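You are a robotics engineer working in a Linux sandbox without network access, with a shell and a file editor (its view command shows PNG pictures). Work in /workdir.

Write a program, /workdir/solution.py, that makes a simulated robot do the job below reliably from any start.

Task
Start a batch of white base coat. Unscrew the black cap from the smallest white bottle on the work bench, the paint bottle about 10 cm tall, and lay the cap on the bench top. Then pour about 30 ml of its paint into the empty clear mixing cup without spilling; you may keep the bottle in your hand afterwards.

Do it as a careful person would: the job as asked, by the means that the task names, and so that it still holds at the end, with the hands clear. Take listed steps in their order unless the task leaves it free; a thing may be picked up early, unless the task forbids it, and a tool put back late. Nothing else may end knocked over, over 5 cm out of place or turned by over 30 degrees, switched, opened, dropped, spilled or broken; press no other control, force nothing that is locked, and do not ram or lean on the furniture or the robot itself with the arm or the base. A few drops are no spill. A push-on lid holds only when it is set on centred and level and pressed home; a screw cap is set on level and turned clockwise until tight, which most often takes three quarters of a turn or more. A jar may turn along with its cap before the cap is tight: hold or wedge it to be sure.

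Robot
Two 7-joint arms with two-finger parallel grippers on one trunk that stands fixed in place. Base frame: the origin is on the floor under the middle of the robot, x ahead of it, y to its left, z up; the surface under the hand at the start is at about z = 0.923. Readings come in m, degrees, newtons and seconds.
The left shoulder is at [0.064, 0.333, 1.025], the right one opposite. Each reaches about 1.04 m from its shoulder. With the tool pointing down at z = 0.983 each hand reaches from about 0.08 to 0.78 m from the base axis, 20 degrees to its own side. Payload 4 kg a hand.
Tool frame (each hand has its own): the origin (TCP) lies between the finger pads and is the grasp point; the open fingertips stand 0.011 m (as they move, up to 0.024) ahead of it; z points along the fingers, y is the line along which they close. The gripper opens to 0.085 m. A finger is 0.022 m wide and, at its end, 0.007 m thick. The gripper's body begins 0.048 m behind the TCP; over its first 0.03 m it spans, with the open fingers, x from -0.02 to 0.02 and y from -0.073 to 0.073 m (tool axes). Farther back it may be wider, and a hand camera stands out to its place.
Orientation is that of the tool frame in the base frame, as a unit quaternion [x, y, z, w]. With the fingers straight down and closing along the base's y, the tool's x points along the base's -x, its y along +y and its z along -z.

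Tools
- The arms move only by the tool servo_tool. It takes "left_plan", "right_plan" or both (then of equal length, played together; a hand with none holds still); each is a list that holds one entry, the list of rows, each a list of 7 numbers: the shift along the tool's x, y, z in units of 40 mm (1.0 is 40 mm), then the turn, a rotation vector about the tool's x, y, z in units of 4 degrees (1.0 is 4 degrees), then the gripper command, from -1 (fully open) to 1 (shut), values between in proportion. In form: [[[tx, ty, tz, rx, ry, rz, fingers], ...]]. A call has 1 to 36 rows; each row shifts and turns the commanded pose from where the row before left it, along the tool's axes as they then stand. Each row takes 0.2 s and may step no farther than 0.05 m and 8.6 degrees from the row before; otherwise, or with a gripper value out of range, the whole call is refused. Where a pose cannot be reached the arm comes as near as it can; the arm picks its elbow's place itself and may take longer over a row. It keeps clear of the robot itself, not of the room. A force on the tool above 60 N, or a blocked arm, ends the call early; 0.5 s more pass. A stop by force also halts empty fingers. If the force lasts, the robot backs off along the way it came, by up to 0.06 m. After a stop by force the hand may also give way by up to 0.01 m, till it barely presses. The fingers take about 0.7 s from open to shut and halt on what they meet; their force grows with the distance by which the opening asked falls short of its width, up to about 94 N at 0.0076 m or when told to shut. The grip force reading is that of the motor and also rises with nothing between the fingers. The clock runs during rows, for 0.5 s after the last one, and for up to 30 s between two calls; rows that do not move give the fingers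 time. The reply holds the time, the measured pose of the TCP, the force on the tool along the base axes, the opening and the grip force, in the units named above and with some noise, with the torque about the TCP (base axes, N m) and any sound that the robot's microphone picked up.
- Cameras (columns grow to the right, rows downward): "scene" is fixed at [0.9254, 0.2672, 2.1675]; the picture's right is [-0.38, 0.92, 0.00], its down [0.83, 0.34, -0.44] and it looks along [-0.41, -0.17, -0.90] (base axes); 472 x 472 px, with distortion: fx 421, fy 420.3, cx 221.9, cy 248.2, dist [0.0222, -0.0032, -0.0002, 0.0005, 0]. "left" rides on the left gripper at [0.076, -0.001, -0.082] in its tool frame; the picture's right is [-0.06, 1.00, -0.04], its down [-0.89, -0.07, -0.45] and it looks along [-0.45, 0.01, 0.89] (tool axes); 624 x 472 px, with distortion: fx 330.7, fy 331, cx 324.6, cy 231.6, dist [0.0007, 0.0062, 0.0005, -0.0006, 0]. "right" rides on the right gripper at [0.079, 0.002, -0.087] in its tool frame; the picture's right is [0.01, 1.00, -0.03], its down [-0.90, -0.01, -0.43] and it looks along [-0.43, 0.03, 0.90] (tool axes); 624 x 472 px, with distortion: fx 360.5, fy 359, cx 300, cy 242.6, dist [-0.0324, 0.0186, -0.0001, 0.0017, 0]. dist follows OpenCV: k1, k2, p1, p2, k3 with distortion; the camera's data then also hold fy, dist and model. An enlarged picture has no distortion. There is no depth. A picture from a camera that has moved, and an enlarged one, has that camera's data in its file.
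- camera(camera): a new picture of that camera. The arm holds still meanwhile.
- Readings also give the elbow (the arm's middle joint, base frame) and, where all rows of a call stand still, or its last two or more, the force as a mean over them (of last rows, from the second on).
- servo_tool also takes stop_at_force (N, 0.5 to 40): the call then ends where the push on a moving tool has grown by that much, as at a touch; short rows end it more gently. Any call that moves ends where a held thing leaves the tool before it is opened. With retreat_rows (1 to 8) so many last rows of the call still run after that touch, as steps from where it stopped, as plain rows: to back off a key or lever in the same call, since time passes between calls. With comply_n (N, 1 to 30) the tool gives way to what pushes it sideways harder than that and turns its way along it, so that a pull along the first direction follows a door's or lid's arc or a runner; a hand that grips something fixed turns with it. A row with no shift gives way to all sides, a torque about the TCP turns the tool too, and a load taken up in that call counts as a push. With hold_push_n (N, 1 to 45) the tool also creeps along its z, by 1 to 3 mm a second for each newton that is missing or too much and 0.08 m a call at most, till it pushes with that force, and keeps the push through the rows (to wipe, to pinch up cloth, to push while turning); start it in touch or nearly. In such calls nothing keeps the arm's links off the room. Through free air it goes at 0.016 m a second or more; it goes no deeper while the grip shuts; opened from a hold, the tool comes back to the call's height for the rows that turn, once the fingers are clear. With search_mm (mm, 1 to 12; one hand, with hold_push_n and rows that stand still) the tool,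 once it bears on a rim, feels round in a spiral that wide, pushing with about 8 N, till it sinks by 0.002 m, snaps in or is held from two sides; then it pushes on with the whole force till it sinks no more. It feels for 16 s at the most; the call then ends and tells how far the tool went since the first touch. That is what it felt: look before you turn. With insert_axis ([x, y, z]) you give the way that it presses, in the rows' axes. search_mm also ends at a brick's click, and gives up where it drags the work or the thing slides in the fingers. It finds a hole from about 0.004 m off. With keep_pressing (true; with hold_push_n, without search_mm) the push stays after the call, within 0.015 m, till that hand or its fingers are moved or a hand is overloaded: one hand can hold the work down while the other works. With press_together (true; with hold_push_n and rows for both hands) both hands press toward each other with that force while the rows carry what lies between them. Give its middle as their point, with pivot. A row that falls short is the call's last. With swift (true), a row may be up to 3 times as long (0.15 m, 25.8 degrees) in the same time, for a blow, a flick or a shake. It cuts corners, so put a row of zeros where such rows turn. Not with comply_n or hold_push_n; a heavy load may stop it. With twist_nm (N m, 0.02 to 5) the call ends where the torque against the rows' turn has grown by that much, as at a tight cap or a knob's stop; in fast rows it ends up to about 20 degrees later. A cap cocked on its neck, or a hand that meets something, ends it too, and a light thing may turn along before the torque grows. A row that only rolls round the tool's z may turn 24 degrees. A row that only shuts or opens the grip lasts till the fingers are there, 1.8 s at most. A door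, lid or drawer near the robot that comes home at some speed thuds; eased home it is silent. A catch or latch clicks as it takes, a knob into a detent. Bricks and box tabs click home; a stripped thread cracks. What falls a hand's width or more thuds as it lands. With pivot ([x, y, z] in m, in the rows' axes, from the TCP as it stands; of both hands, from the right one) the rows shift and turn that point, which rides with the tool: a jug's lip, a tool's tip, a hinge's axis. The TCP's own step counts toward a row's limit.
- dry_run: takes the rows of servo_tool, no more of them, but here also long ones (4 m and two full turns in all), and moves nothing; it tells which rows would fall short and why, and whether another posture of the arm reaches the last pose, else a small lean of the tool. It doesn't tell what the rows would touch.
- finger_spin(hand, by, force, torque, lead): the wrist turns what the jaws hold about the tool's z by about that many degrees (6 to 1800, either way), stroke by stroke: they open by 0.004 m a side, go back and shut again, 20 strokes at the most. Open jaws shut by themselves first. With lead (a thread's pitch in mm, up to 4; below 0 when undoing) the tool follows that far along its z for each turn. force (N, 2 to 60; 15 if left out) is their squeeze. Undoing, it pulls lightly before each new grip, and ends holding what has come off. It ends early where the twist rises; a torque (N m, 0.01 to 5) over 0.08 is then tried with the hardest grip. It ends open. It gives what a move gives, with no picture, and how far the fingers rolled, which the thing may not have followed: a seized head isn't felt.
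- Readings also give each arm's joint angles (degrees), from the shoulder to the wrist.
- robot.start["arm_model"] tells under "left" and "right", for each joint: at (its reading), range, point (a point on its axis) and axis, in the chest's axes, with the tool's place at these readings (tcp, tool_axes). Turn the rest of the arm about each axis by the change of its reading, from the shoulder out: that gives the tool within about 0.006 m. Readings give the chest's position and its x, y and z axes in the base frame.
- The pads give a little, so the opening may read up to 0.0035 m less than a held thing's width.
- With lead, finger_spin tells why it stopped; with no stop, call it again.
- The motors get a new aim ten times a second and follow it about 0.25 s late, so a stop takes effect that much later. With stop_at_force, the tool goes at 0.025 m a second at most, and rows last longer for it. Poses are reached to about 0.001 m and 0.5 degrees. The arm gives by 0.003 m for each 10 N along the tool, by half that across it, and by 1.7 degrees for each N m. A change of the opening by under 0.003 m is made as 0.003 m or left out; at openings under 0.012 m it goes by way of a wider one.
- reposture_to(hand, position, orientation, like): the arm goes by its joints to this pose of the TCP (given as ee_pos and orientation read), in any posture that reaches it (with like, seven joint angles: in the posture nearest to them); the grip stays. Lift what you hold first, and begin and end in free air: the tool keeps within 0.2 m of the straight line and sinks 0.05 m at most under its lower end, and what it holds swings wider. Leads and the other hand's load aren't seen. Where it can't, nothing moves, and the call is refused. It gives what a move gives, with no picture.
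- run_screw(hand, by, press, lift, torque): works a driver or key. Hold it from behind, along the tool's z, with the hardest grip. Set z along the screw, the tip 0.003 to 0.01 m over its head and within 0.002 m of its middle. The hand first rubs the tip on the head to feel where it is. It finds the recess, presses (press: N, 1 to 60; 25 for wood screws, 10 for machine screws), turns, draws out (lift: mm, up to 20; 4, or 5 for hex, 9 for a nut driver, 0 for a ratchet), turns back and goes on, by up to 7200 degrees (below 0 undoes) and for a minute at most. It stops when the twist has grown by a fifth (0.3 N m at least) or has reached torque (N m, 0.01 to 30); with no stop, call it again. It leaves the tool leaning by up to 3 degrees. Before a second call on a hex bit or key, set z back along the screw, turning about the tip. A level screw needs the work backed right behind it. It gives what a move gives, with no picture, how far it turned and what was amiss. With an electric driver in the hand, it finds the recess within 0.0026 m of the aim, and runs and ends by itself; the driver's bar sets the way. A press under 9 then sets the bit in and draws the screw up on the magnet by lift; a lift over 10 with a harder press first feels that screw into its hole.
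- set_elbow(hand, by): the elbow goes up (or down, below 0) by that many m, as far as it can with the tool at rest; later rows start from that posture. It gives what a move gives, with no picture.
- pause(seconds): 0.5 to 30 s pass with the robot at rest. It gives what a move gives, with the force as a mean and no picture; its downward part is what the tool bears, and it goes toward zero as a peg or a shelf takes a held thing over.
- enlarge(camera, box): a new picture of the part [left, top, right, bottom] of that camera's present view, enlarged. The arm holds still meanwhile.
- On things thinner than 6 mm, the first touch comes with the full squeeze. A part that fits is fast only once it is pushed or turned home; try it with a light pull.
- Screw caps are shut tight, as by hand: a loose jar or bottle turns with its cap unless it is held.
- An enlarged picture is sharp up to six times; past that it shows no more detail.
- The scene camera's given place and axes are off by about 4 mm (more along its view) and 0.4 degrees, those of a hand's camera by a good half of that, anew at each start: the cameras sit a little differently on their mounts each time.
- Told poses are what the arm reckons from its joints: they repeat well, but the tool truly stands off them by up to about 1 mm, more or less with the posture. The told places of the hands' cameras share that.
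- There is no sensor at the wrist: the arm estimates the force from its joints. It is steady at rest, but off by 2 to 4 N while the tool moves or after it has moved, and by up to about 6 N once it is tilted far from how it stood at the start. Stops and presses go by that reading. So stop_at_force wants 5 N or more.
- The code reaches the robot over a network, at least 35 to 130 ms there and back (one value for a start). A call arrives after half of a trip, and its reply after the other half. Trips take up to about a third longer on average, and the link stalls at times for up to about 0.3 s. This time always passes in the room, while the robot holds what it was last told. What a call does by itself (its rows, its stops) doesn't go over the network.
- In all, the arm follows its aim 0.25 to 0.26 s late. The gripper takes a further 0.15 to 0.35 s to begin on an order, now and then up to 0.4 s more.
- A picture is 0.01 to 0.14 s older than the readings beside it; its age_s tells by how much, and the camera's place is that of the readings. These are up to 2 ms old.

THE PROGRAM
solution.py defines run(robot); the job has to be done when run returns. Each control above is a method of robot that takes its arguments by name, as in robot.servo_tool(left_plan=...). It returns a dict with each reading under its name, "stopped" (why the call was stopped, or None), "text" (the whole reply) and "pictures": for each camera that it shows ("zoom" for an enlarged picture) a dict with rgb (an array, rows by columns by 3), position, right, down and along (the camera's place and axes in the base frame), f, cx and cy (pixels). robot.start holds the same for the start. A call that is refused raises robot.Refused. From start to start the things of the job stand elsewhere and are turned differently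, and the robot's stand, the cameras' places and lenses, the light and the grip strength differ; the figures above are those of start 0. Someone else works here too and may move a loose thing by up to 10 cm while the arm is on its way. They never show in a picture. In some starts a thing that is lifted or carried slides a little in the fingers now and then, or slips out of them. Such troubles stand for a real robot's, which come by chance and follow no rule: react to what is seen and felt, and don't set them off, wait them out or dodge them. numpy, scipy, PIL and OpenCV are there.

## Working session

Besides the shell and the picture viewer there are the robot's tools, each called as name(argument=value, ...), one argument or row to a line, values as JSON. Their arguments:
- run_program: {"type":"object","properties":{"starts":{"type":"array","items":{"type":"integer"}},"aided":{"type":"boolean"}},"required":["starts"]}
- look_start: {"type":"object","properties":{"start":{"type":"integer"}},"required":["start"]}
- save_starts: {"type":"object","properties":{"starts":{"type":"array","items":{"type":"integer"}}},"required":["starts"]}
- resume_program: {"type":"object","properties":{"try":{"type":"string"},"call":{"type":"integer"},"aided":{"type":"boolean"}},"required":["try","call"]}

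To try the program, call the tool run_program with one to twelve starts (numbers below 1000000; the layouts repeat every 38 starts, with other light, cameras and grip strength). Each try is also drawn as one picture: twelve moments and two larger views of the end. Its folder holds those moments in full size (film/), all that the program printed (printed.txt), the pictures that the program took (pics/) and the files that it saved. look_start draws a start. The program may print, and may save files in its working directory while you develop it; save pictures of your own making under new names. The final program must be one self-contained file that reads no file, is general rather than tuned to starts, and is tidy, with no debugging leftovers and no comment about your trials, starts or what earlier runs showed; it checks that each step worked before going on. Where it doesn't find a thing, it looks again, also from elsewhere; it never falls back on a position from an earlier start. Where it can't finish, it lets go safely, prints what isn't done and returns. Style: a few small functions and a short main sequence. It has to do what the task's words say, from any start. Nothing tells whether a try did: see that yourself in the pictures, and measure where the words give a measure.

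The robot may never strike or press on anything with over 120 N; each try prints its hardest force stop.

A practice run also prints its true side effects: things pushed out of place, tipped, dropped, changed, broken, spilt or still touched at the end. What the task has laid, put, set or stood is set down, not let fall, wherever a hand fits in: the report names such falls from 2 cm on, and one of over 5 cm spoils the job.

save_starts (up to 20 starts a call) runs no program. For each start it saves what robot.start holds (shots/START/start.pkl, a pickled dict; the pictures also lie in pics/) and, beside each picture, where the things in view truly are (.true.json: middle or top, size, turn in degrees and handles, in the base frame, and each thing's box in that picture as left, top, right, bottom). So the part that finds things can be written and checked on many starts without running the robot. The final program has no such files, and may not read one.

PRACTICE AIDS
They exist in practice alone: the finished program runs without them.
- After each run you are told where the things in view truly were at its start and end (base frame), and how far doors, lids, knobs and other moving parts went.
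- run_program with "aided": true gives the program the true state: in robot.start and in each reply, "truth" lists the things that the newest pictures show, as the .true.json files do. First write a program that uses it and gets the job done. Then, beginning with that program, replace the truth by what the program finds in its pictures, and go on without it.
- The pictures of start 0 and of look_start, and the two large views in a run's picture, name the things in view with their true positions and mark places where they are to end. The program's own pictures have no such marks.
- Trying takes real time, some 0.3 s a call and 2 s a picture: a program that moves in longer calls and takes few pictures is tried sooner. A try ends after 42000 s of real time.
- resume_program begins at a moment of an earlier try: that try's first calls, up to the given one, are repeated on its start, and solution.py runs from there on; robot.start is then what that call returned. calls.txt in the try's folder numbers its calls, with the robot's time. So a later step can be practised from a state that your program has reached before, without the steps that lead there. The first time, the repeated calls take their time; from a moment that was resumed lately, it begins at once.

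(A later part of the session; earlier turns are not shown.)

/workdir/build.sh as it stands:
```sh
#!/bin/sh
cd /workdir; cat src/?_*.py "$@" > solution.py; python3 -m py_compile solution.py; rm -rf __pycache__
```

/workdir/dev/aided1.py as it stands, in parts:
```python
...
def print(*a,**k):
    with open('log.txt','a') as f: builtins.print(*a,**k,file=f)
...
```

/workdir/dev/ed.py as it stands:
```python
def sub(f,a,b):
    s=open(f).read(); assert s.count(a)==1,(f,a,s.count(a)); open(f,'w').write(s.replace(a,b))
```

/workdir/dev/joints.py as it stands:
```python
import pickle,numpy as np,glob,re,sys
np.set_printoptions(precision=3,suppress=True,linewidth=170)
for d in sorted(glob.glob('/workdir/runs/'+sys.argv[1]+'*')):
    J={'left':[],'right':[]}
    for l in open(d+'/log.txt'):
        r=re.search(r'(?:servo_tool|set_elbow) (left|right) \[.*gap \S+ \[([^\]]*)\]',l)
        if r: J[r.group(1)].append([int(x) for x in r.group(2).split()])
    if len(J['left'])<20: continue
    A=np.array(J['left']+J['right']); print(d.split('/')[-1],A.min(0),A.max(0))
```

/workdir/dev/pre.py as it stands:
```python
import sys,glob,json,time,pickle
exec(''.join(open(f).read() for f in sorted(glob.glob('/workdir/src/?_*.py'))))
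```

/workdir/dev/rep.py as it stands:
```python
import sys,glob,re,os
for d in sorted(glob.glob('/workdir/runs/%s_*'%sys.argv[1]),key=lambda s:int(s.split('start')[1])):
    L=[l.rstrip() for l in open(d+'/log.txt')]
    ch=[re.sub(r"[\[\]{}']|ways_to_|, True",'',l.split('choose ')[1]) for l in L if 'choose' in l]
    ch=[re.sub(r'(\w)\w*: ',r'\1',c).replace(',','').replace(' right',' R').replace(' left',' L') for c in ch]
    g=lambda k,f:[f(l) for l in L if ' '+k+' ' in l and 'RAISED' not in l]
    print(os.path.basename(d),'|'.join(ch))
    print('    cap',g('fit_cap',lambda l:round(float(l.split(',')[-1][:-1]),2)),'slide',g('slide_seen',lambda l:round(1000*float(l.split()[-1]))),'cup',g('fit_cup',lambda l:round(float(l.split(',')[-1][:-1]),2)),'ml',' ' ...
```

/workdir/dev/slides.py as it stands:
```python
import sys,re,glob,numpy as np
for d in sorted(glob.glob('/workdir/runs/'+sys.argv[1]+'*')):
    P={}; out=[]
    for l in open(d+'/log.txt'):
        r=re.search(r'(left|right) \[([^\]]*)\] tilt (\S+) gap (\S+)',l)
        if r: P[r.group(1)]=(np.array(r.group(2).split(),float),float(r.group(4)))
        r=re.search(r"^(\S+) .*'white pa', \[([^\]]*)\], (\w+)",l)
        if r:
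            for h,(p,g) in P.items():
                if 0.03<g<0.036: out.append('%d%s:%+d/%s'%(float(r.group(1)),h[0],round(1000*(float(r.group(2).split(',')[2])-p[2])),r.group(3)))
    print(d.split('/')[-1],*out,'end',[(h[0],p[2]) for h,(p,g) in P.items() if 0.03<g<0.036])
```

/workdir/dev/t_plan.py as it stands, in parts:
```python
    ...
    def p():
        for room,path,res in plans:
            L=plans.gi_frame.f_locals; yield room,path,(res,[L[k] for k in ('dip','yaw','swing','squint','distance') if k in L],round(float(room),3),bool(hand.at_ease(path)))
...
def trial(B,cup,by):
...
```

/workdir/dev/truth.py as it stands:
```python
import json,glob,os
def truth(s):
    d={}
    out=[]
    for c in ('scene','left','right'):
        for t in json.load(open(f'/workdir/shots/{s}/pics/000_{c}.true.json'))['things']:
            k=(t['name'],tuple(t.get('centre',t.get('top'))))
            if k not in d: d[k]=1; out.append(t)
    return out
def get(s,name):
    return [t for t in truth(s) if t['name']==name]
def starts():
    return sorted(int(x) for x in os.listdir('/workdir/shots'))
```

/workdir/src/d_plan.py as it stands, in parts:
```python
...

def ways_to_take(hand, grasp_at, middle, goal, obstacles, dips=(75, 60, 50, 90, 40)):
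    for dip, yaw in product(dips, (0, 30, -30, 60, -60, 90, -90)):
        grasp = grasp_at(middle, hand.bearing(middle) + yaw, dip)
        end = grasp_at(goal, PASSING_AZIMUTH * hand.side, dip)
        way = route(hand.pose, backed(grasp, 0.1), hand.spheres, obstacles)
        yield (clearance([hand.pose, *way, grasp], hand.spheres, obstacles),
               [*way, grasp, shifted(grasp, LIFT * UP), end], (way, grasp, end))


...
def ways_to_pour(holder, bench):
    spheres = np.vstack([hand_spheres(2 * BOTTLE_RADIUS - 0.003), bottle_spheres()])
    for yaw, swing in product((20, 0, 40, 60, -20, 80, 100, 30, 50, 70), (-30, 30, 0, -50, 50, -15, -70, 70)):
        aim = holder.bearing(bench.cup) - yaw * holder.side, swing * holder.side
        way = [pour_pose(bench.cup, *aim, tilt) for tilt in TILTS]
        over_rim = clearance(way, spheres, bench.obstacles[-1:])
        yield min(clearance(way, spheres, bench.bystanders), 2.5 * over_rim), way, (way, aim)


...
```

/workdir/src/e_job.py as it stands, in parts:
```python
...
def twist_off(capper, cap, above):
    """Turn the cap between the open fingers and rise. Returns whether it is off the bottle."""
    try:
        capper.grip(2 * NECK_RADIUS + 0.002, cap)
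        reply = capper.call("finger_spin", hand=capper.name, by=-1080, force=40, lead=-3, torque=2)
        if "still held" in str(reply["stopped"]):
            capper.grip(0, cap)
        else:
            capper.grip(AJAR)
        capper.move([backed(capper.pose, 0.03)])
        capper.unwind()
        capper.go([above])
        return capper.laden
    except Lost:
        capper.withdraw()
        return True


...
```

run_program(
  starts=[17,116,57,115,117,118,119,120],
  aided=true,
)

```text
start 17: the program ran to its end; ended at 250 s after 131 calls; force stops 0; side effects: none; picture: runs/022_start17/film.png
truly, at the start (base frame, m): white paint bottle middle [0.366, -0.123, 0.978], turned -50.0 degrees; work bench top top [0.586, 0.112, 0.93], turned -91.0 degrees; mixing cup middle [0.361, -0.028, 0.971], turned -29.0 degrees; bottle cap middle [0.366, -0.123, 1.022], turned -50.0 degrees; bottle cap middle [0.55, 0.142, 1.089], turned -149.0 degrees; gloss clear bottle middle [0.55, 0.142, 1.013], turned -149.0 degrees; paper slip middle [0.537, -0.146, 0.933], its own corners [[0.51, -0.135, 0.932], [0.543, -0.175, 0.932], [0.565, -0.157, 0.932], [0.532, -0.117, 0.932]], 100% lying open; cup lid middle [0.537, -0.146, 0.933], turned -91.0 degrees; bottle cap middle [0.556, 0.355, 1.126], turned -123.0 degrees; nitrile glove middle [0.567, -0.304, 0.941]; reducer bottle middle [0.556, 0.355, 1.031], turned -123.0 degrees
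truly, at the end (base frame, m): white paint bottle middle [0.356, -0.02, 1.263], turned -91.0 degrees; work bench top top [0.586, 0.112, 0.93], turned -91.0 degrees; mixing cup middle [0.361, -0.028, 0.971], turned -29.0 degrees; paper slip middle [0.537, -0.146, 0.933], its own corners [[0.51, -0.135, 0.932], [0.543, -0.175, 0.932], [0.565, -0.157, 0.932], [0.532, -0.117, 0.932]], 100% lying open; cup lid middle [0.537, -0.146, 0.933], turned -91.0 degrees; nitrile glove middle [0.567, -0.304, 0.941]; bottle cap middle [0.55, 0.142, 1.089], turned -149.0 degrees; bottle cap middle [0.301, 0.1, 0.938], turned 62.0 degrees; gloss clear bottle middle [0.55, 0.142, 1.013], turned -149.0 degrees; tracing pad middle [0.538, -0.575, 0.964], turned -82.0 degrees; sketch pad middle [0.545, -0.586, 0.973], turned -84.0 degrees; wrapped panel pack middle [0.535, -0.575, 0.945], turned -85.0 degrees; nitrile glove middle [0.762, -0.29, 0.941]; plastic bag middle [0.311, -0.649, 0.964]; bottle cap middle [0.556, 0.355, 1.126], turned -123.0 degrees
Done: the cap lies on the bench and the cup holds 29 ml.

start 116: the program ran to its end; ended at 268 s after 133 calls; force stops 0; side effects: none; picture: runs/022_start116/film.png
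truly, at the start (base frame, m): white paint bottle middle [0.636, 0.061, 0.969], turned 167.0 degrees; work bench top top [0.699, 0.153, 0.92], turned -93.0 degrees; mixing cup middle [0.808, -0.044, 0.961], turned 149.0 degrees; bottle cap middle [0.656, 0.165, 1.079], turned -100.0 degrees; bottle cap middle [0.636, 0.061, 1.012], turned 167.0 degrees; gloss clear bottle middle [0.656, 0.165, 1.003], turned -100.0 degrees; paper slip middle [0.641, -0.103, 0.923], its own corners [[0.615, -0.091, 0.922], [0.646, -0.132, 0.922], [0.668, -0.115, 0.922], [0.637, -0.074, 0.922]], 100% lying open; cup lid middle [0.641, -0.103, 0.923], turned -93.0 degrees; bottle cap middle [0.669, 0.384, 1.116], turned -103.0 degrees; nitrile glove middle [0.665, -0.262, 0.931]; reducer bottle middle [0.669, 0.384, 1.022], turned -103.0 degrees
truly, at the end (base frame, m): white paint bottle middle [0.806, -0.056, 1.24], turned 41.0 degrees; work bench top top [0.699, 0.153, 0.92], turned -93.0 degrees; mixing cup middle [0.808, -0.044, 0.961], turned 149.0 degrees; gloss clear bottle middle [0.656, 0.165, 1.003], turned -100.0 degrees; bottle cap middle [0.656, 0.165, 1.079], turned -100.0 degrees; paper slip middle [0.641, -0.103, 0.923], its own corners [[0.615, -0.091, 0.922], [0.646, -0.132, 0.922], [0.668, -0.115, 0.922], [0.637, -0.074, 0.922]], 100% lying open; cup lid middle [0.641, -0.103, 0.923], turned -93.0 degrees; nitrile glove middle [0.665, -0.262, 0.931]; reducer bottle middle [0.669, 0.384, 1.022], turned -103.0 degrees; nitrile glove middle [0.86, -0.255, 0.932]; bottle cap middle [0.669, 0.384, 1.116], turned -103.0 degrees; bottle cap middle [0.76, 0.417, 1.012], turned -118.0 degrees; candy paint bottle middle [0.76, 0.417, 0.969], turned -118.0 degrees;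 cotton swab middle [0.946, 0.313, 0.922], turned -25.0 degrees
Done: the cap lies on the bench and the cup holds 29 ml.

start 57: the program ran to its end; ended at 258 s after 127 calls; force stops 0; side effects: none; picture: runs/022_start57/film.png
truly, at the start (base frame, m): white paint bottle middle [0.587, -0.16, 0.968], turned -117.0 degrees; work bench top top [0.575, 0.058, 0.92], turned -95.0 degrees; mixing cup middle [0.624, 0.078, 0.961], turned 58.0 degrees; bottle cap middle [0.536, 0.076, 1.079], turned -46.0 degrees; gloss clear bottle middle [0.536, 0.076, 1.003], turned -46.0 degrees; bottle cap middle [0.554, 0.288, 1.116], turned -119.0 degrees; reducer bottle middle [0.554, 0.288, 1.021], turned -119.0 degrees; bottle cap middle [0.587, -0.16, 1.012], turned -117.0 degrees; paper slip middle [0.512, -0.197, 0.923], its own corners [[0.485, -0.184, 0.922], [0.515, -0.226, 0.922], [0.538, -0.21, 0.922], [0.508, -0.168, 0.922]], 100% lying open; cup lid middle [0.512, -0.197, 0.923], turned -95.0 degrees; nitrile glove middle [0.532, -0.356, 0.93]; bottle cap middle [0.635, 0.33, 1.012], turned -105.0 degrees; candy paint bottle middle [0.635, 0.33, 0.968], turned -105.0 degrees
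truly, at the end (base frame, m): white paint bottle middle [0.635, 0.072, 1.249], turned -120.0 degrees; work bench top top [0.575, 0.058, 0.92], turned -95.0 degrees; mixing cup middle [0.624, 0.078, 0.961], turned 58.0 degrees; bottle cap middle [0.554, 0.288, 1.116], turned -119.0 degrees; reducer bottle middle [0.554, 0.288, 1.021], turned -119.0 degrees; bottle cap middle [0.536, 0.076, 1.079], turned -46.0 degrees; bottle cap middle [0.635, 0.33, 1.012], turned -105.0 degrees; gloss clear bottle middle [0.536, 0.076, 1.003], turned -46.0 degrees; candy paint bottle middle [0.635, 0.33, 0.968], turned -105.0 degrees; sanding pad middle [0.602, 0.432, 0.922], turned -48.0 degrees; cotton swab middle [0.717, 0.193, 0.921], turned -34.0 degrees; bottle cap middle [0.42, -0.02, 0.928], turned -153.0 degrees; light towel middle [0.587, 0.653, 0.927], its own corners [[0.436, 0.743, 0.922], [0.557, 0.511, 0.921], [0.753, 0.568, 0.921], [0.647, 0.796, 0.932]], 52% lying open; paper slip middle [0.512, -0.197, 0.923], its own corners [[0.485, -0.184, 0.922], [0.515, -0.226, 0.922], [0.538, -0.21, 0.922], [0.508, -0.168, 0.922]], 100% lying open; cup lid middle [0.512, -0.197, 0.923], turned -95.0 degrees; paper towel middle [0.818, 0.409, 0.93], its own corners [[0.721, 0.47, 0.927], [0.747, 0.331, 0.924], [0.915, 0.343, 0.92], [0.886, 0.493, 0.92]], 82% lying open
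Done: the cap lies on the bench and the cup holds 31 ml.

start 115: the program ran to its end; ended at 251 s after 130 calls; force stops 0; side effects: none; picture: runs/022_start115/film.png
truly, at the start (base frame, m): white paint bottle middle [0.433, 0.042, 0.971], turned -40.0 degrees; work bench top top [0.648, -0.088, 0.923], turned 94.0 degrees; mixing cup middle [0.817, -0.081, 0.964], turned -95.0 degrees; bottle cap middle [0.433, 0.042, 1.015], turned -40.0 degrees; cotton swab middle [0.416, -0.185, 0.925], turned 165.0 degrees; nitrile glove middle [0.44, 0.299, 0.934]; bottle cap middle [0.681, -0.092, 1.082], turned 108.0 degrees; masking film roll middle [0.384, 0.451, 0.933], turned 162.0 degrees; bottle cap middle [0.697, -0.304, 1.119], turned 58.0 degrees; bottle cap middle [0.618, -0.374, 1.015], turned 78.0 degrees; gloss clear bottle middle [0.681, -0.092, 1.006], turned 108.0 degrees; paper towel middle [0.457, -0.47, 0.934], its own corners [[0.562, -0.516, 0.93], [0.517, -0.382, 0.927], [0.351, -0.418, 0.924], [0.401, -0.562, 0.923]], 82% lying open; candy paint bottle middle [0.618, -0.374, 0.971], turned 78.0 degrees; reducer bottle middle [0.697, -0.304, 1.024], turned 58.0 degrees; nitrile glove middle [0.633, 0.328, 0.934]
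truly, at the end (base frame, m): white paint bottle middle [0.823, -0.074, 1.255], turned -23.0 degrees; work bench top top [0.648, -0.088, 0.923], turned 94.0 degrees; mixing cup middle [0.817, -0.081, 0.964], turned -95.0 degrees; bottle cap middle [0.697, -0.304, 1.119], turned 58.0 degrees; bottle cap middle [0.618, -0.374, 1.015], turned 78.0 degrees; reducer bottle middle [0.697, -0.304, 1.024], turned 58.0 degrees; candy paint bottle middle [0.618, -0.374, 0.971], turned 78.0 degrees; bottle cap middle [0.681, -0.092, 1.082], turned 108.0 degrees; gloss clear bottle middle [0.681, -0.092, 1.006], turned 108.0 degrees; cotton swab middle [0.416, -0.185, 0.925], turned 165.0 degrees; sanding pad middle [0.673, -0.456, 0.925], turned 176.0 degrees; paper towel middle [0.457, -0.47, 0.934], its own corners [[0.562, -0.516, 0.93], [0.517, -0.382, 0.927], [0.351, -0.418, 0.924], [0.401, -0.562, 0.923]], 82% lying open; right glasses arm middle [0.461, -0.569, 0.929], turned to -0.0 degrees (shut 84.0, open 0.0); bottle cap middle [0.358, -0.02, 0.931], turned 169.0 degrees; paper slip middle [0.675, 0.173, 0.926], its own corners [[0.703, 0.164, 0.925], [0.668, 0.202, 0.925], [0.647, 0.182, 0.925], [0.683, 0.145, 0.925]], 100% lying open; cup lid middle [0.675, 0.173, 0.926], turned 94.0 degrees
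truly, parts that move: right glasses arm turns from 84 (shut) to 0 (open) degrees: -0 at the start, -0 to -0 on the way, -0 at the end
Done: the cap lies on the bench and the cup holds 30 ml.

start 117: the program ran to its end; ended at 267 s after 136 calls; force stops 0; side effects: none; picture: runs/022_start117/film.png
truly, at the start (base frame, m): white paint bottle middle [0.405, 0.021, 0.966], turned 15.0 degrees; work bench top top [0.552, 0.131, 0.917], turned -89.0 degrees; mixing cup middle [0.396, 0.212, 0.959], turned -10.0 degrees; bottle cap middle [0.405, 0.021, 1.009], turned 15.0 degrees; bottle cap middle [0.52, 0.141, 1.076], turned -31.0 degrees; bottle cap middle [0.514, 0.361, 1.113], turned -123.0 degrees; gloss clear bottle middle [0.52, 0.141, 1.0], turned -31.0 degrees; reducer bottle middle [0.514, 0.361, 1.019], turned -123.0 degrees; paper slip middle [0.514, -0.129, 0.92], its own corners [[0.486, -0.119, 0.92], [0.52, -0.158, 0.92], [0.541, -0.139, 0.92], [0.507, -0.1, 0.92]], 100% lying open; cup lid middle [0.514, -0.129, 0.921], turned -89.0 degrees; bottle cap middle [0.588, 0.403, 1.009], turned -60.0 degrees; nitrile glove middle [0.55, -0.285, 0.928]; candy paint bottle middle [0.588, 0.403, 0.966], turned -60.0 degrees
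truly, at the end (base frame, m): white paint bottle middle [0.389, 0.21, 1.251], turned -17.0 degrees; work bench top top [0.552, 0.131, 0.917], turned -89.0 degrees; mixing cup middle [0.396, 0.212, 0.959], turned -10.0 degrees; bottle cap middle [0.52, 0.141, 1.076], turned -31.0 degrees; reducer bottle middle [0.514, 0.361, 1.019], turned -123.0 degrees; bottle cap middle [0.514, 0.361, 1.113], turned -123.0 degrees; gloss clear bottle middle [0.52, 0.141, 1.0], turned -31.0 degrees; bottle cap middle [0.588, 0.403, 1.009], turned -60.0 degrees; sanding pad middle [0.547, 0.507, 0.919], turned -69.0 degrees; candy paint bottle middle [0.588, 0.403, 0.966], turned -60.0 degrees; bottle cap middle [0.38, -0.06, 0.926], turned -18.0 degrees; light towel middle [0.506, 0.724, 0.924], its own corners [[0.347, 0.799, 0.919], [0.49, 0.58, 0.919], [0.679, 0.655, 0.919], [0.552, 0.873, 0.929]], 52% lying open; cotton swab middle [0.704, 0.231, 0.919], turned 4.0 degrees
Done: the cap lies on the bench and the cup holds 29 ml.

start 118: the program ran to its end; ended at 257 s after 136 calls; force stops 0; side effects: none; picture: runs/022_start118/film.png
truly, at the start (base frame, m): white paint bottle middle [0.73, -0.064, 0.974], turned -25.0 degrees; work bench top top [0.584, 0.114, 0.926], turned -95.0 degrees; mixing cup middle [0.389, -0.029, 0.967], turned 23.0 degrees; bottle cap middle [0.555, 0.146, 1.084], turned -138.0 degrees; gloss clear bottle middle [0.555, 0.146, 1.008], turned -138.0 degrees; bottle cap middle [0.569, 0.341, 1.121], turned -143.0 degrees; paper slip middle [0.519, -0.141, 0.929], its own corners [[0.492, -0.127, 0.928], [0.522, -0.17, 0.928], [0.545, -0.154, 0.928], [0.515, -0.111, 0.928]], 100% lying open; cup lid middle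 [0.519, -0.141, 0.929], turned -95.0 degrees; reducer bottle middle [0.569, 0.341, 1.027], turned -143.0 degrees; nitrile glove middle [0.538, -0.3, 0.936]; bottle cap middle [0.73, -0.064, 1.017], turned -25.0 degrees
truly, at the end (base frame, m): white paint bottle middle [0.39, -0.018, 1.261], turned 39.0 degrees; work bench top top [0.584, 0.114, 0.926], turned -95.0 degrees; mixing cup middle [0.389, -0.029, 0.967], turned 23.0 degrees; paper slip middle [0.519, -0.141, 0.929], its own corners [[0.492, -0.127, 0.928], [0.522, -0.17, 0.928], [0.545, -0.154, 0.928], [0.515, -0.111, 0.928]], 100% lying open; cup lid middle [0.519, -0.141, 0.929], turned -95.0 degrees; nitrile glove middle [0.538, -0.3, 0.936]; bottle cap middle [0.555, 0.146, 1.084], turned -138.0 degrees; bottle cap middle [0.32, 0.1, 0.934], turned 163.0 degrees; gloss clear bottle middle [0.555, 0.146, 1.008], turned -138.0 degrees; tracing pad middle [0.491, -0.575, 0.964], turned -87.0 degrees; nitrile glove middle [0.734, -0.299, 0.937]; wrapped panel pack middle [0.489, -0.568, 0.943], turned -89.0 degrees; sketch pad middle [0.497, -0.585, 0.974], turned -89.0 degrees; bottle cap middle [0.569, 0.341, 1.121], turned -143.0 degrees; plastic bag middle [0.26, -0.627, 0.959]; stir stick middle [0.581, -0.597, 0.983], turned -99.0 degrees
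Done: the cap lies on the bench and the cup holds 29 ml.

start 119: the program ran to its end; ended at 246 s after 130 calls; force stops 0; side effects: none; picture: runs/022_start119/film.png
truly, at the start (base frame, m): white paint bottle middle [0.406, -0.134, 0.961], turned -167.0 degrees; work bench top top [0.546, 0.148, 0.913], turned -90.0 degrees; mixing cup middle [0.689, 0.113, 0.954], turned 3.0 degrees; bottle cap middle [0.523, 0.16, 1.072], turned -118.0 degrees; gloss clear bottle middle [0.523, 0.16, 0.996], turned -118.0 degrees; bottle cap middle [0.406, -0.134, 1.005], turned -167.0 degrees; bottle cap middle [0.522, 0.373, 1.109], turned -101.0 degrees; paper slip middle [0.503, -0.112, 0.916], its own corners [[0.476, -0.101, 0.915], [0.509, -0.141, 0.915], [0.53, -0.123, 0.915], [0.497, -0.083, 0.915]], 100% lying open; cup lid middle [0.503, -0.112, 0.916], turned -90.0 degrees; reducer bottle middle [0.522, 0.373, 1.014], turned -101.0 degrees; nitrile glove middle [0.536, -0.269, 0.923]
truly, at the end (base frame, m): white paint bottle middle [0.692, 0.126, 1.238], turned -152.0 degrees; work bench top top [0.546, 0.148, 0.913], turned -90.0 degrees; mixing cup middle [0.689, 0.113, 0.954], turned 3.0 degrees; paper slip middle [0.503, -0.112, 0.916], its own corners [[0.476, -0.101, 0.915], [0.509, -0.141, 0.915], [0.53, -0.123, 0.915], [0.497, -0.083, 0.915]], 100% lying open; cup lid middle [0.503, -0.112, 0.916], turned -90.0 degrees; nitrile glove middle [0.73, -0.251, 0.924]; bottle cap middle [0.523, 0.16, 1.072], turned -118.0 degrees; nitrile glove middle [0.536, -0.269, 0.923]; gloss clear bottle middle [0.523, 0.16, 0.996], turned -118.0 degrees; bottle cap middle [0.361, -0.039, 0.921], turned 56.0 degrees; cotton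 swab middle [0.698, 0.235, 0.914], turned 11.0 degrees; masking film roll middle [0.776, -0.407, 0.922], turned -22.0 degrees; reducer bottle middle [0.522, 0.373, 1.014], turned -101.0 degrees; bottle cap middle [0.584, 0.421, 1.005], turned -156.0 degrees; candy paint bottle middle [0.584, 0.421, 0.961], turned -156.0 degrees
Done: the cap lies on the bench and the cup holds 29 ml.

start 120: the program ran to its end; ended at 252 s after 139 calls; force stops 0; side effects: none; picture: runs/022_start120/film.png
truly, at the start (base frame, m): white paint bottle middle [0.412, -0.071, 0.967], turned 129.0 degrees; work bench top top [0.566, 0.147, 0.919], turned -91.0 degrees; mixing cup middle [0.359, 0.098, 0.96], turned -101.0 degrees; bottle cap middle [0.535, 0.163, 1.078], turned -90.0 degrees; bottle cap middle [0.412, -0.071, 1.011], turned 129.0 degrees; gloss clear bottle middle [0.535, 0.163, 1.002], turned -90.0 degrees; bottle cap middle [0.529, 0.371, 1.115], turned -29.0 degrees; reducer bottle middle [0.529, 0.371, 1.02], turned -29.0 degrees; paper slip middle [0.517, -0.112, 0.922], its own corners [[0.49, -0.1, 0.921], [0.522, -0.141, 0.921], [0.544, -0.123, 0.921], [0.511, -0.083, 0.921]], 100% lying open; cup lid middle [0.517, -0.112, 0.922], turned -91.0 degrees; nitrile glove middle [0.546, -0.269, 0.93]; bottle cap middle [0.62, 0.432, 1.011], turned -68.0 degrees
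truly, at the end (base frame, m): white paint bottle middle [0.361, 0.109, 1.248], turned 137.0 degrees; work bench top top [0.566, 0.147, 0.919], turned -91.0 degrees; mixing cup middle [0.359, 0.098, 0.96], turned -101.0 degrees; bottle cap middle [0.34, -0.04, 0.927], turned -18.0 degrees; paper slip middle [0.517, -0.112, 0.922], its own corners [[0.49, -0.1, 0.921], [0.522, -0.141, 0.921], [0.544, -0.123, 0.921], [0.511, -0.083, 0.921]], 100% lying open; cup lid middle [0.517, -0.112, 0.922], turned -91.0 degrees; bottle cap middle [0.535, 0.163, 1.078], turned -90.0 degrees; nitrile glove middle [0.546, -0.269, 0.93]; gloss clear bottle middle [0.535, 0.163, 1.002], turned -90.0 degrees; bottle cap middle [0.529, 0.371, 1.115], turned -29.0 degrees; reducer bottle middle [0.529, 0.371, 1.02], turned -29.0 degrees; nitrile glove middle [0.741, -0.257, 0.93]
Done: the cap lies on the bench and the cup holds 30 ml.
```

```bash
cd /workdir && python3 dev/rep.py 022; python3 dev/slides.py 022 | cut -d'e' -f1; python3 dev/joints.py 022; grep -a "finger_spin" runs/022*/log.txt | sed 's/runs.//; s/.log.txt:/ /; s/finger_spin//; s/  */ /g; s/it has come off.*//' | cut -c1-150; for s in 116 119; do grep -a "gap 0.03" runs/022_start$s/log.txt | sed -n '5,$p' | sed 's/^\([0-9]*\).*tilt \([0-9]*\).*F [0-9.]* \[(\(.*\), \(.*\))\].*/\1:t\2 \3,\4/' | tr '\n' '|' | cut -c1-900; echo; done
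```

```text
022_start17 take R d75 y60 0.051|set_down R y20 0.033|pour L y40 s30 0.028|watch R y40 s0 d0.31 0.065
    cap [1.0, 0.98, 1.0] slide [3, -2] cup [0.8] ml 0 0 0 0 0 0 4 10 14 18 23 25 26 28 29 29 29 
022_start57 take L d60 y0 0.043|set_down L y-30 0.047|pour R y60 s-70 0.03|watch L y25 s0 d0.46 0.028
    cap [0.98, 1.0, 1.0] slide [2, -2] cup [0.98] ml 0 0 0 0 0 0 0 0 9 13 18 23 25 26 30 31 
022_start115 take R d75 y0 0.15|set_down R y-30 0.047|pour L y40 s-70 0.027|watch R y25 s22 d0.46 0.035
    cap [1.0, 1.0, 0.94] slide [3, -1] cup [0.96] ml 0 0 0 0 0 0 3 7 13 15 21 25 25 28 29 29 30 
022_start116 take L d60 y60 0.03|set_down L y-30 0.048|pour R y20 s-50 0.032|watch L y-5 s0 d0.31 0.039
    cap [1.0, 1.0, 0.97] slide [2, -1] cup [0.88] ml 0 0 0 0 0 0 0 0 9 11 18 23 25 25 27 28 29 29 
022_start117 take L d75 y0 0.044|set_down L y-30 0.048|pour R y0 s50 0.023|watch L y40 s0 d0.31 0.044
    cap [1.0, 1.0, 1.0] slide [1, -1] cup [0.93] ml 0 0 0 0 0 0 0 0 5 10 15 18 25 27 27 28 28 29 29 
022_start118 take R d60 y0 0.15|set_down R y20 0.036|pour L y20 s-30 0.044|watch R y40 s0 d0.31 0.066
    cap [0.99, 1.0, 0.98] slide [4, -4] cup [0.93] ml 0 0 0 0 0 0 0 6 10 16 21 25 26 27 27 28 28 29 29 
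022_start119 take R d75 y0 0.217|set_down R y-30 0.05|pour L y60 s-30 0.042|watch R y40 s0 d0.31 0.066
    cap [1.0, 0.93, 0.97] slide [2, -2] cup [0.96] ml 0 0 0 0 0 0 5 11 15 20 25 26 26 28 28 29 29 
022_start120 take R d75 y0 0.069|set_down R y-30 0.039|pour L y40 s-30 0.035|watch R y40 s0 d0.31 0.066
    cap [1.0, 0.96, 0.98] slide [1, -2] cup [0.84] ml 0 0 0 0 0 0 0 4 9 13 18 23 25 26 28 28 28 29 29 30 
022_start115 88r:-17/0 98l:+23/1 153l:+24/0 172l:+22/0 
022_start116 90l:-16/0 99r:+24/0 166r:+19/2 183r:+16/3 
022_start117 86l:-15/0 96r:+24/0 161r:+23/0 179r:+24/0 
022_start118 87r:-15/1 97l:+27/1 152l:+27/1 169l:+27/1 
022_start119 87r:-15/0 97l:+25/0 152l:+26/0 168l:+18/2 
022_start120 85r:-14/0 94l:+24/0 147l:+24/0 161l:+24/0 
022_start17 89r:-15/0 99l:+26/0 153l:+26/0 169l:+26/0 
022_start57 91l:-16/3 100r:+24/2 166r:+24/0 182r:+22/0 
022_start115 [-64 -27 -75  34 -69 -82 -88] [ 99  63  93 129 136 111 176]
022_start116 [ -43  -27  -55   52  -13  -72 -150] [ 98  57  90 117 152 112 150]
022_start117 [ -67  -56  -56   48  -42  -90 -157] [ 98  52  94 131 128 115 151]
022_start118 [-68 -40 -79  52 -34 -92 -88] [ 98  50 110 133 142 112 166]
022_start119 [-60 -27 -84  50 -65 -83 -75] [ 98  51  87 129 158 114 174]
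022_start120 [-83 -37 -70  52 -67 -90 -67] [ 98  50  87 129 129 112 175]
022_start17 [ -71  -55  -64   41  -16  -93 -151] [110  49  93 129 162 117 166]
022_start57 [ -58  -27  -56   50  -52  -83 -151] [ 98  60  87 128 141 113 149]
022_start115 131.4 right [ 0.3577 -0.0204 1.1584] tilt 94.5 gap 0.0244 [ 8 21 -72 76 35 93 176] elbow 1.4198 F 97.8 [(-63, 15)] 
022_start116 145.1 left [0.4773 0.0598 1.1616] tilt 94.8 gap 0.0244 [ 36 16 -4 68 12 84 -150] elbow 1.4279 F 26.8 [(-65, 15)] 
022_start117 140.0 left [ 0.377 -0.0591 1.1533] tilt 92.5 gap 0.0244 [ 61 20 4 64 11 88 -157] elbow 1.4211 F 59.6 [(-64, 15)] 
022_start118 130.3 right [0.3783 0.0598 1.1637] tilt 98.0 gap 0.024 [ 28 29 -59 61 39 98 165] elbow 1.396 F 61.9 [(-65, 15)] 
022_start119 129.7 right [ 0.3549 -0.0391 1.1481] tilt 95.1 gap 0.0241 [ -2 23 -84 81 38 93 172] elbow 1.413 F 94.6 [(-63, 15)] 
022_start120 125.7 right [0.3582 0.0004 1.1608] tilt 95.3 gap 0.0243 [ 13 22 -68 73 35 93 175] elbow 1.417 F 31.2 [(-64, 15)] 
022_start17 130.4 right [0.356 0.0602 1.1647] tilt 97.6 gap 0.0241 [ 33 25 -50 63 34 96 165] elbow 1.408 F 54.7 [(-63, 15)] 
022_start57 144.2 left [ 0.4157 -0.0202 1.1634] tilt 92.5 gap 0.0244 [ 53 19 2 64 11 88 -151] elbow 1.423 F 83.6 [(-67, 15)] 
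101:t14 23,15|155:t0 24,0|157:t0 20,2|173:t0 20,2|183:t0 16,3|191:t63 8,62|192:t67 7,66|193:t70 6,68|197:t72 6,70|200:t74 5,72|203:t76 5,74|206:t77 5,76|209:t80 4,78|212:t81 4,80|215:t84 3,82|218:t85 3,84|222:t88 2,86|225:t79 4,78|231:t89 2,88|235:t81 4,80|240:t90 2,88|243:t82 4,81|249:t91 1,89|253:t82 3,81|264:t21 15,19|267:t0 10,5|

98:t15 25,15|141:t0 25,0|143:t0 26,0|159:t0 25,0|168:t0 18,2|176:t65 10,69|177:t68 10,72|178:t70 9,74|181:t72 8,76|184:t74 8,78|187:t76 7,80|190:t78 6,82|193:t79 6,83|196:t82 5,86|199:t83 5,88|202:t86 4,90|206:t77 6,82|211:t87 4,91|215:t79 6,83|220:t87 4,91|223:t80 5,84|228:t88 4,92|232:t80 5,84|243:t15 17,19|245:t0 16,4|
```

```bash
cd /workdir && nproc && cat > dev/t_plan2.py <<'E'
import sys; sys.path.insert(0,'/workdir/dev')
import t_plan as T, numpy as np
from multiprocessing import Pool
rng=np.random.default_rng(2); cases=[]
while len(cases)<300:
    sd=rng.choice([-1,1]); g=np.array([rng.uniform(0.5,0.7),sd*rng.uniform(0.05,0.18)]); r=g+[rng.uniform(-.03,.03),sd*0.21]; c=r+[0.08*sd,0.05*sd]
    cup=np.array([rng.uniform(0.55,0.84) if len(cases)%3 else rng.uniform(0.28,0.55),rng.uniform(-0.2,0.2)]); B=np.array([rng.uniform(0.33,0.8),rng.uniform(-0.22,0.22)])
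    if min(np.linalg.norm(cup-p) for p in (g,r,c,B))<0.085 or min(np.linalg.norm(B-p) for p in (g,r,c))<0.07: continue
    cases.append((B,cup,[(*g,0.033,0,1.10),(*r,0.033,0,1.133),(*c,0.033,0,1.037)]))
def f(c): return T.trial(*c)
if __name__=='__main__':
  with Pool(4) as p:
    n=0
    for c,t in zip(cases,p.map(f,cases)):
        if t[0]=='FAILED': print(c[0],c[1],np.array(c[2][0][:2]),'FAILED',{k:v for k,v in t[1].items() if k in('pour','watc')} or list(t[1]),t[2])
        elif min(v[1] for v in t[0].values())<0.015: n+=1; print('   tight',c[0],c[1],np.array(c[2][0][:2]),{k:v for k,v in t[0].items() if v[1]<0.015})
E
OMP_NUM_THREADS=1 timeout 560 python3 dev/t_plan2.py
```

```text
2
[ 0.78 -0.21] [0.57 0.13] [ 0.68 -0.06] FAILED [] left
[0.34 0.17] [ 0.78 -0.18] [ 0.64 -0.06] FAILED ['take', 'set_'] right
[0.45 0.05] [ 0.8  -0.17] [ 0.7  -0.07] FAILED ['take', 'set_'] right
[0.72 0.13] [ 0.8  -0.12] [0.65 0.14] FAILED [] right
[0.45 0.12] [ 0.74 -0.14] [ 0.69 -0.07] FAILED ['take', 'set_'] right
[0.72 0.08] [0.34 0.13] [0.64 0.05] FAILED [] right
[ 0.66 -0.03] [0.73 0.2 ] [0.67 0.07] FAILED ['take', 'set_'] left
   tight [0.34 0.08] [0.83 0.13] [0.68 0.1 ] {'pour': [[30, -70], 0.009, True]}
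   tight [ 0.47 -0.17] [ 0.63 -0.14] [ 0.53 -0.06] {'pour': [[80, -15], 0.014, True]}
[0.4  0.17] [0.75 0.16] [0.65 0.11] FAILED ['take', 'set_'] left
   tight [0.55 0.13] [ 0.59 -0.12] [ 0.5  -0.07] {'pour': [[80, 0], 0.01, True]}
   tight [0.36 0.11] [0.7  0.16] [0.61 0.14] {'pour': [[60, -15], 0.012, True]}
[ 0.72 -0.09] [ 0.79 -0.18] [ 0.59 -0.07] FAILED [] left
   tight [0.74 0.02] [0.65 0.07] [ 0.56 -0.06] {'pour': [[-20, 30], 0.013, True]}
[ 0.56 -0.14] [0.55 0.13] [ 0.52 -0.08] FAILED [] left
[0.73 0.03] [0.64 0.19] [0.58 0.12] FAILED ['take', 'set_'] left
[ 0.76 -0.12] [ 0.39 -0.2 ] [ 0.69 -0.09] FAILED [] left
[ 0.66 -0.07] [0.65 0.16] [0.57 0.11] FAILED ['take', 'set_'] left
[ 0.7  -0.11] [ 0.36 -0.11] [ 0.64 -0.16] FAILED [] right
[0.35 0.05] [0.65 0.16] [0.59 0.1 ] FAILED ['take', 'set_'] left
   tight [0.73 0.19] [ 0.56 -0.1 ] [0.66 0.09] {'take': [[75, -30], 0.013, False]}
   tight [0.69 0.13] [ 0.75 -0.11] [ 0.66 -0.11] {'pour': [[50, -70], 0.01, False]}
   tight [ 0.65 -0.07] [ 0.75 -0.02] [ 0.62 -0.17] {'take': [[40, 0], 0.012, True]}
[0.66 0.2 ] [ 0.78 -0.04] [0.68 0.08] FAILED [] right
[0.54 0.  ] [ 0.79 -0.19] [ 0.67 -0.08] FAILED ['take', 'set_'] right
   tight [ 0.65 -0.06] [ 0.77 -0.08] [ 0.63 -0.13] {'take': [[40, -60], 0.013, True]}
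[0.66 0.2 ] [ 0.62 -0.04] [0.6  0.06] FAILED [] right
[0.77 0.17] [0.48 0.18] [0.68 0.16] FAILED [] right
[0.73 0.09] [ 0.78 -0.06] [0.68 0.13] FAILED [] left
   tight [ 0.55 -0.09] [0.66 0.14] [0.57 0.08] {'pour': [[70, 0], 0.011, True]}
[0.63 0.03] [ 0.71 -0.  ] [0.6 0.1] FAILED [] left
[0.65 0.18] [ 0.66 -0.  ] [0.63 0.1 ] FAILED [] right
```

```bash
cd /workdir && cp src/d_plan.py /tmp/d_keep.py && python3 - <<'E'
exec(open('dev/ed.py').read())
D='src/d_plan.py'
sub(D,"dips=(75, 60, 50, 90, 40)):\n    for dip, yaw in product(dips, (0, 30, -30, 60, -60, 90, -90)):","dips=(75, 60, 50, 90, 40, 30)):\n    for dip, yaw in product(dips, sorted(range(-120, 121, 15), key=abs)):")
sub(D,"product((20, 0, 40, 60, -20, 80, 100, 30, 50, 70), (-30, 30, 0, -50, 50, -15, -70, 70))","product((20, 0, 40, 60, -20, 80, 100, *range(-50, 100, 20), -40), (-30, 30, 0, -50, 50, -15, 15, -70, 70))")
E
time OMP_NUM_THREADS=1 timeout 570 python3 dev/t_plan2.py > /tmp/p2.txt; grep -c FAILED /tmp/p2.txt; grep FAILED /tmp/p2.txt
```

```text
20
[ 0.78 -0.21] [0.57 0.13] [ 0.68 -0.06] FAILED [] left
[0.34 0.17] [ 0.78 -0.18] [ 0.64 -0.06] FAILED ['take', 'set_'] right
[0.45 0.05] [ 0.8  -0.17] [ 0.7  -0.07] FAILED ['take', 'set_'] right
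[0.72 0.13] [ 0.8  -0.12] [0.65 0.14] FAILED [] left
[0.45 0.12] [ 0.74 -0.14] [ 0.69 -0.07] FAILED ['take', 'set_'] right
[0.72 0.08] [0.34 0.13] [0.64 0.05] FAILED [] right
[ 0.66 -0.03] [0.73 0.2 ] [0.67 0.07] FAILED ['take', 'set_'] left
[0.4  0.17] [0.75 0.16] [0.65 0.11] FAILED ['take', 'set_'] left
[ 0.56 -0.14] [0.55 0.13] [ 0.52 -0.08] FAILED [] left
[0.73 0.03] [0.64 0.19] [0.58 0.12] FAILED ['take', 'set_'] left
[ 0.76 -0.12] [ 0.39 -0.2 ] [ 0.69 -0.09] FAILED [] left
[ 0.66 -0.07] [0.65 0.16] [0.57 0.11] FAILED ['take', 'set_'] left
[ 0.7  -0.11] [ 0.36 -0.11] [ 0.64 -0.16] FAILED [] right
[0.35 0.05] [0.65 0.16] [0.59 0.1 ] FAILED ['take', 'set_'] left
[0.66 0.2 ] [ 0.78 -0.04] [0.68 0.08] FAILED [] right
[0.54 0.  ] [ 0.79 -0.19] [ 0.67 -0.08] FAILED ['take', 'set_'] right
[0.77 0.17] [0.48 0.18] [0.68 0.16] FAILED [] right
[0.73 0.09] [ 0.78 -0.06] [0.68 0.13] FAILED [] left
[0.63 0.03] [ 0.71 -0.  ] [0.6 0.1] FAILED [] left
[0.65 0.18] [ 0.66 -0.  ] [0.63 0.1 ] FAILED [] right
real	2m57.833s
user	5m52.510s
sys	0m0.075s
```

```bash
cd /workdir && cp /tmp/d_keep.py src/d_plan.py && ./build.sh && awk 'length>100{print FILENAME":"FNR": "length": "$0}' src/?_*.py; python3 - <<'E'
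import ast,re,collections
s=open('/workdir/solution.py').read(); t=ast.parse(s)
words=collections.Counter(re.findall(r'\w+',s))
names=set()
for n in ast.walk(t):
    if isinstance(n,(ast.FunctionDef,ast.ClassDef)): names.add(n.name)
    if isinstance(n,ast.Name) and isinstance(n.ctx,ast.Store): names.add(n.id)
    if isinstance(n,ast.alias): names.add(n.asname or n.name)
print([n for n in names if words[n]<2]); print(len(s.splitlines()))
E
```

```text
src/b_vision.py:61: 101:             return np.sum((project(picture, guess + outlines) - found) * normals, -1).ravel() / scale
src/b_vision.py:70: 108:     return fit_outlines(picture, place, outlines, lambda pixels: np.gradient(sample(light, pixels), axis=0))
src/b_vision.py:104: 114:     wall = ring(foot, FOOT_RADIUS)[facing(picture, foot) > 0] + np.arange(-0.005, 0.03, 0.001)[:, None, None] * UP
src/b_vision.py:112: 105:     light = np.exp(sample(brightness(picture, 1.0), project(picture, edge - slides[:, None, None] * UP)))
src/b_vision.py:213: 103:             body = np.array([ring(cap - drop * UP, 0.015) for drop in (0.02, 0.03, 0.045, 0.06, 0.08)])
src/b_vision.py:227: 104:         votes = [[ndimage.maximum_filter(cv2.filter2D(layer, -1, rim / rim.sum()), 3) for layer in view]
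src/c_robot.py:51: 103:     """The results of the plans (room, path, result) in reach: roomy ones in order, then tight ones."""
src/c_robot.py:166: 105:         """Open, back off from whatever is between the fingers, and rise over the things on the bench."""
src/d_plan.py:34: 103:     """Where the cap is to be for both hands to work on the bottle: over bare bench, if that can be."""
src/d_plan.py:69: 110:     for yaw, swing in product((20, 0, 40, 60, -20, 80, 100, 30, 50, 70), (-30, 30, 0, -50, 50, -15, -70, 70)):
src/d_plan.py:81: 110:     for squint, distance, yaw in product((0, 22, -22), (0.31, 0.38, 0.46), (40, 25, 55, 10, 70, -5, 85, -20)):
src/d_plan.py:101: 105:         return (min(most_room(capper, ways_to_take(capper, top_grasp, middle, meeting, bench.obstacles)),
src/e_job.py:4: 104:     """Survey the bench with empty hands from the lookouts, shifted ahead, outward and up by so much."""
src/e_job.py:154: 101:     for shift in ([0, 0, 0], [0.03, 0.02, -0.02], [0, 0.04, 0], [0.06, -0.02, -0.04], [0, 0, -0.02]):
src/e_job.py:198: 102:             middle = set_down(capper, bench, bench.obstacles + holder.cylinders) + CAP_HEIGHT / 2 * UP
src/e_job.py:238: 107:     holder.go([shifted(holder.pose, (pour_pose(bench.cup, 0, 0, 0) - holder.pose)[2, 3] * UP)], step=0.015)
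src/e_job.py:241: 101:              for watching in feasible(watcher, ways_to_watch(watcher, holder, bench, pouring), room))
src/e_job.py:282: 105:         print(f"Done: the cap lies on the bench and the cup holds {pour(holder, capper, bench):.0f} ml.")
['run']
1003
```

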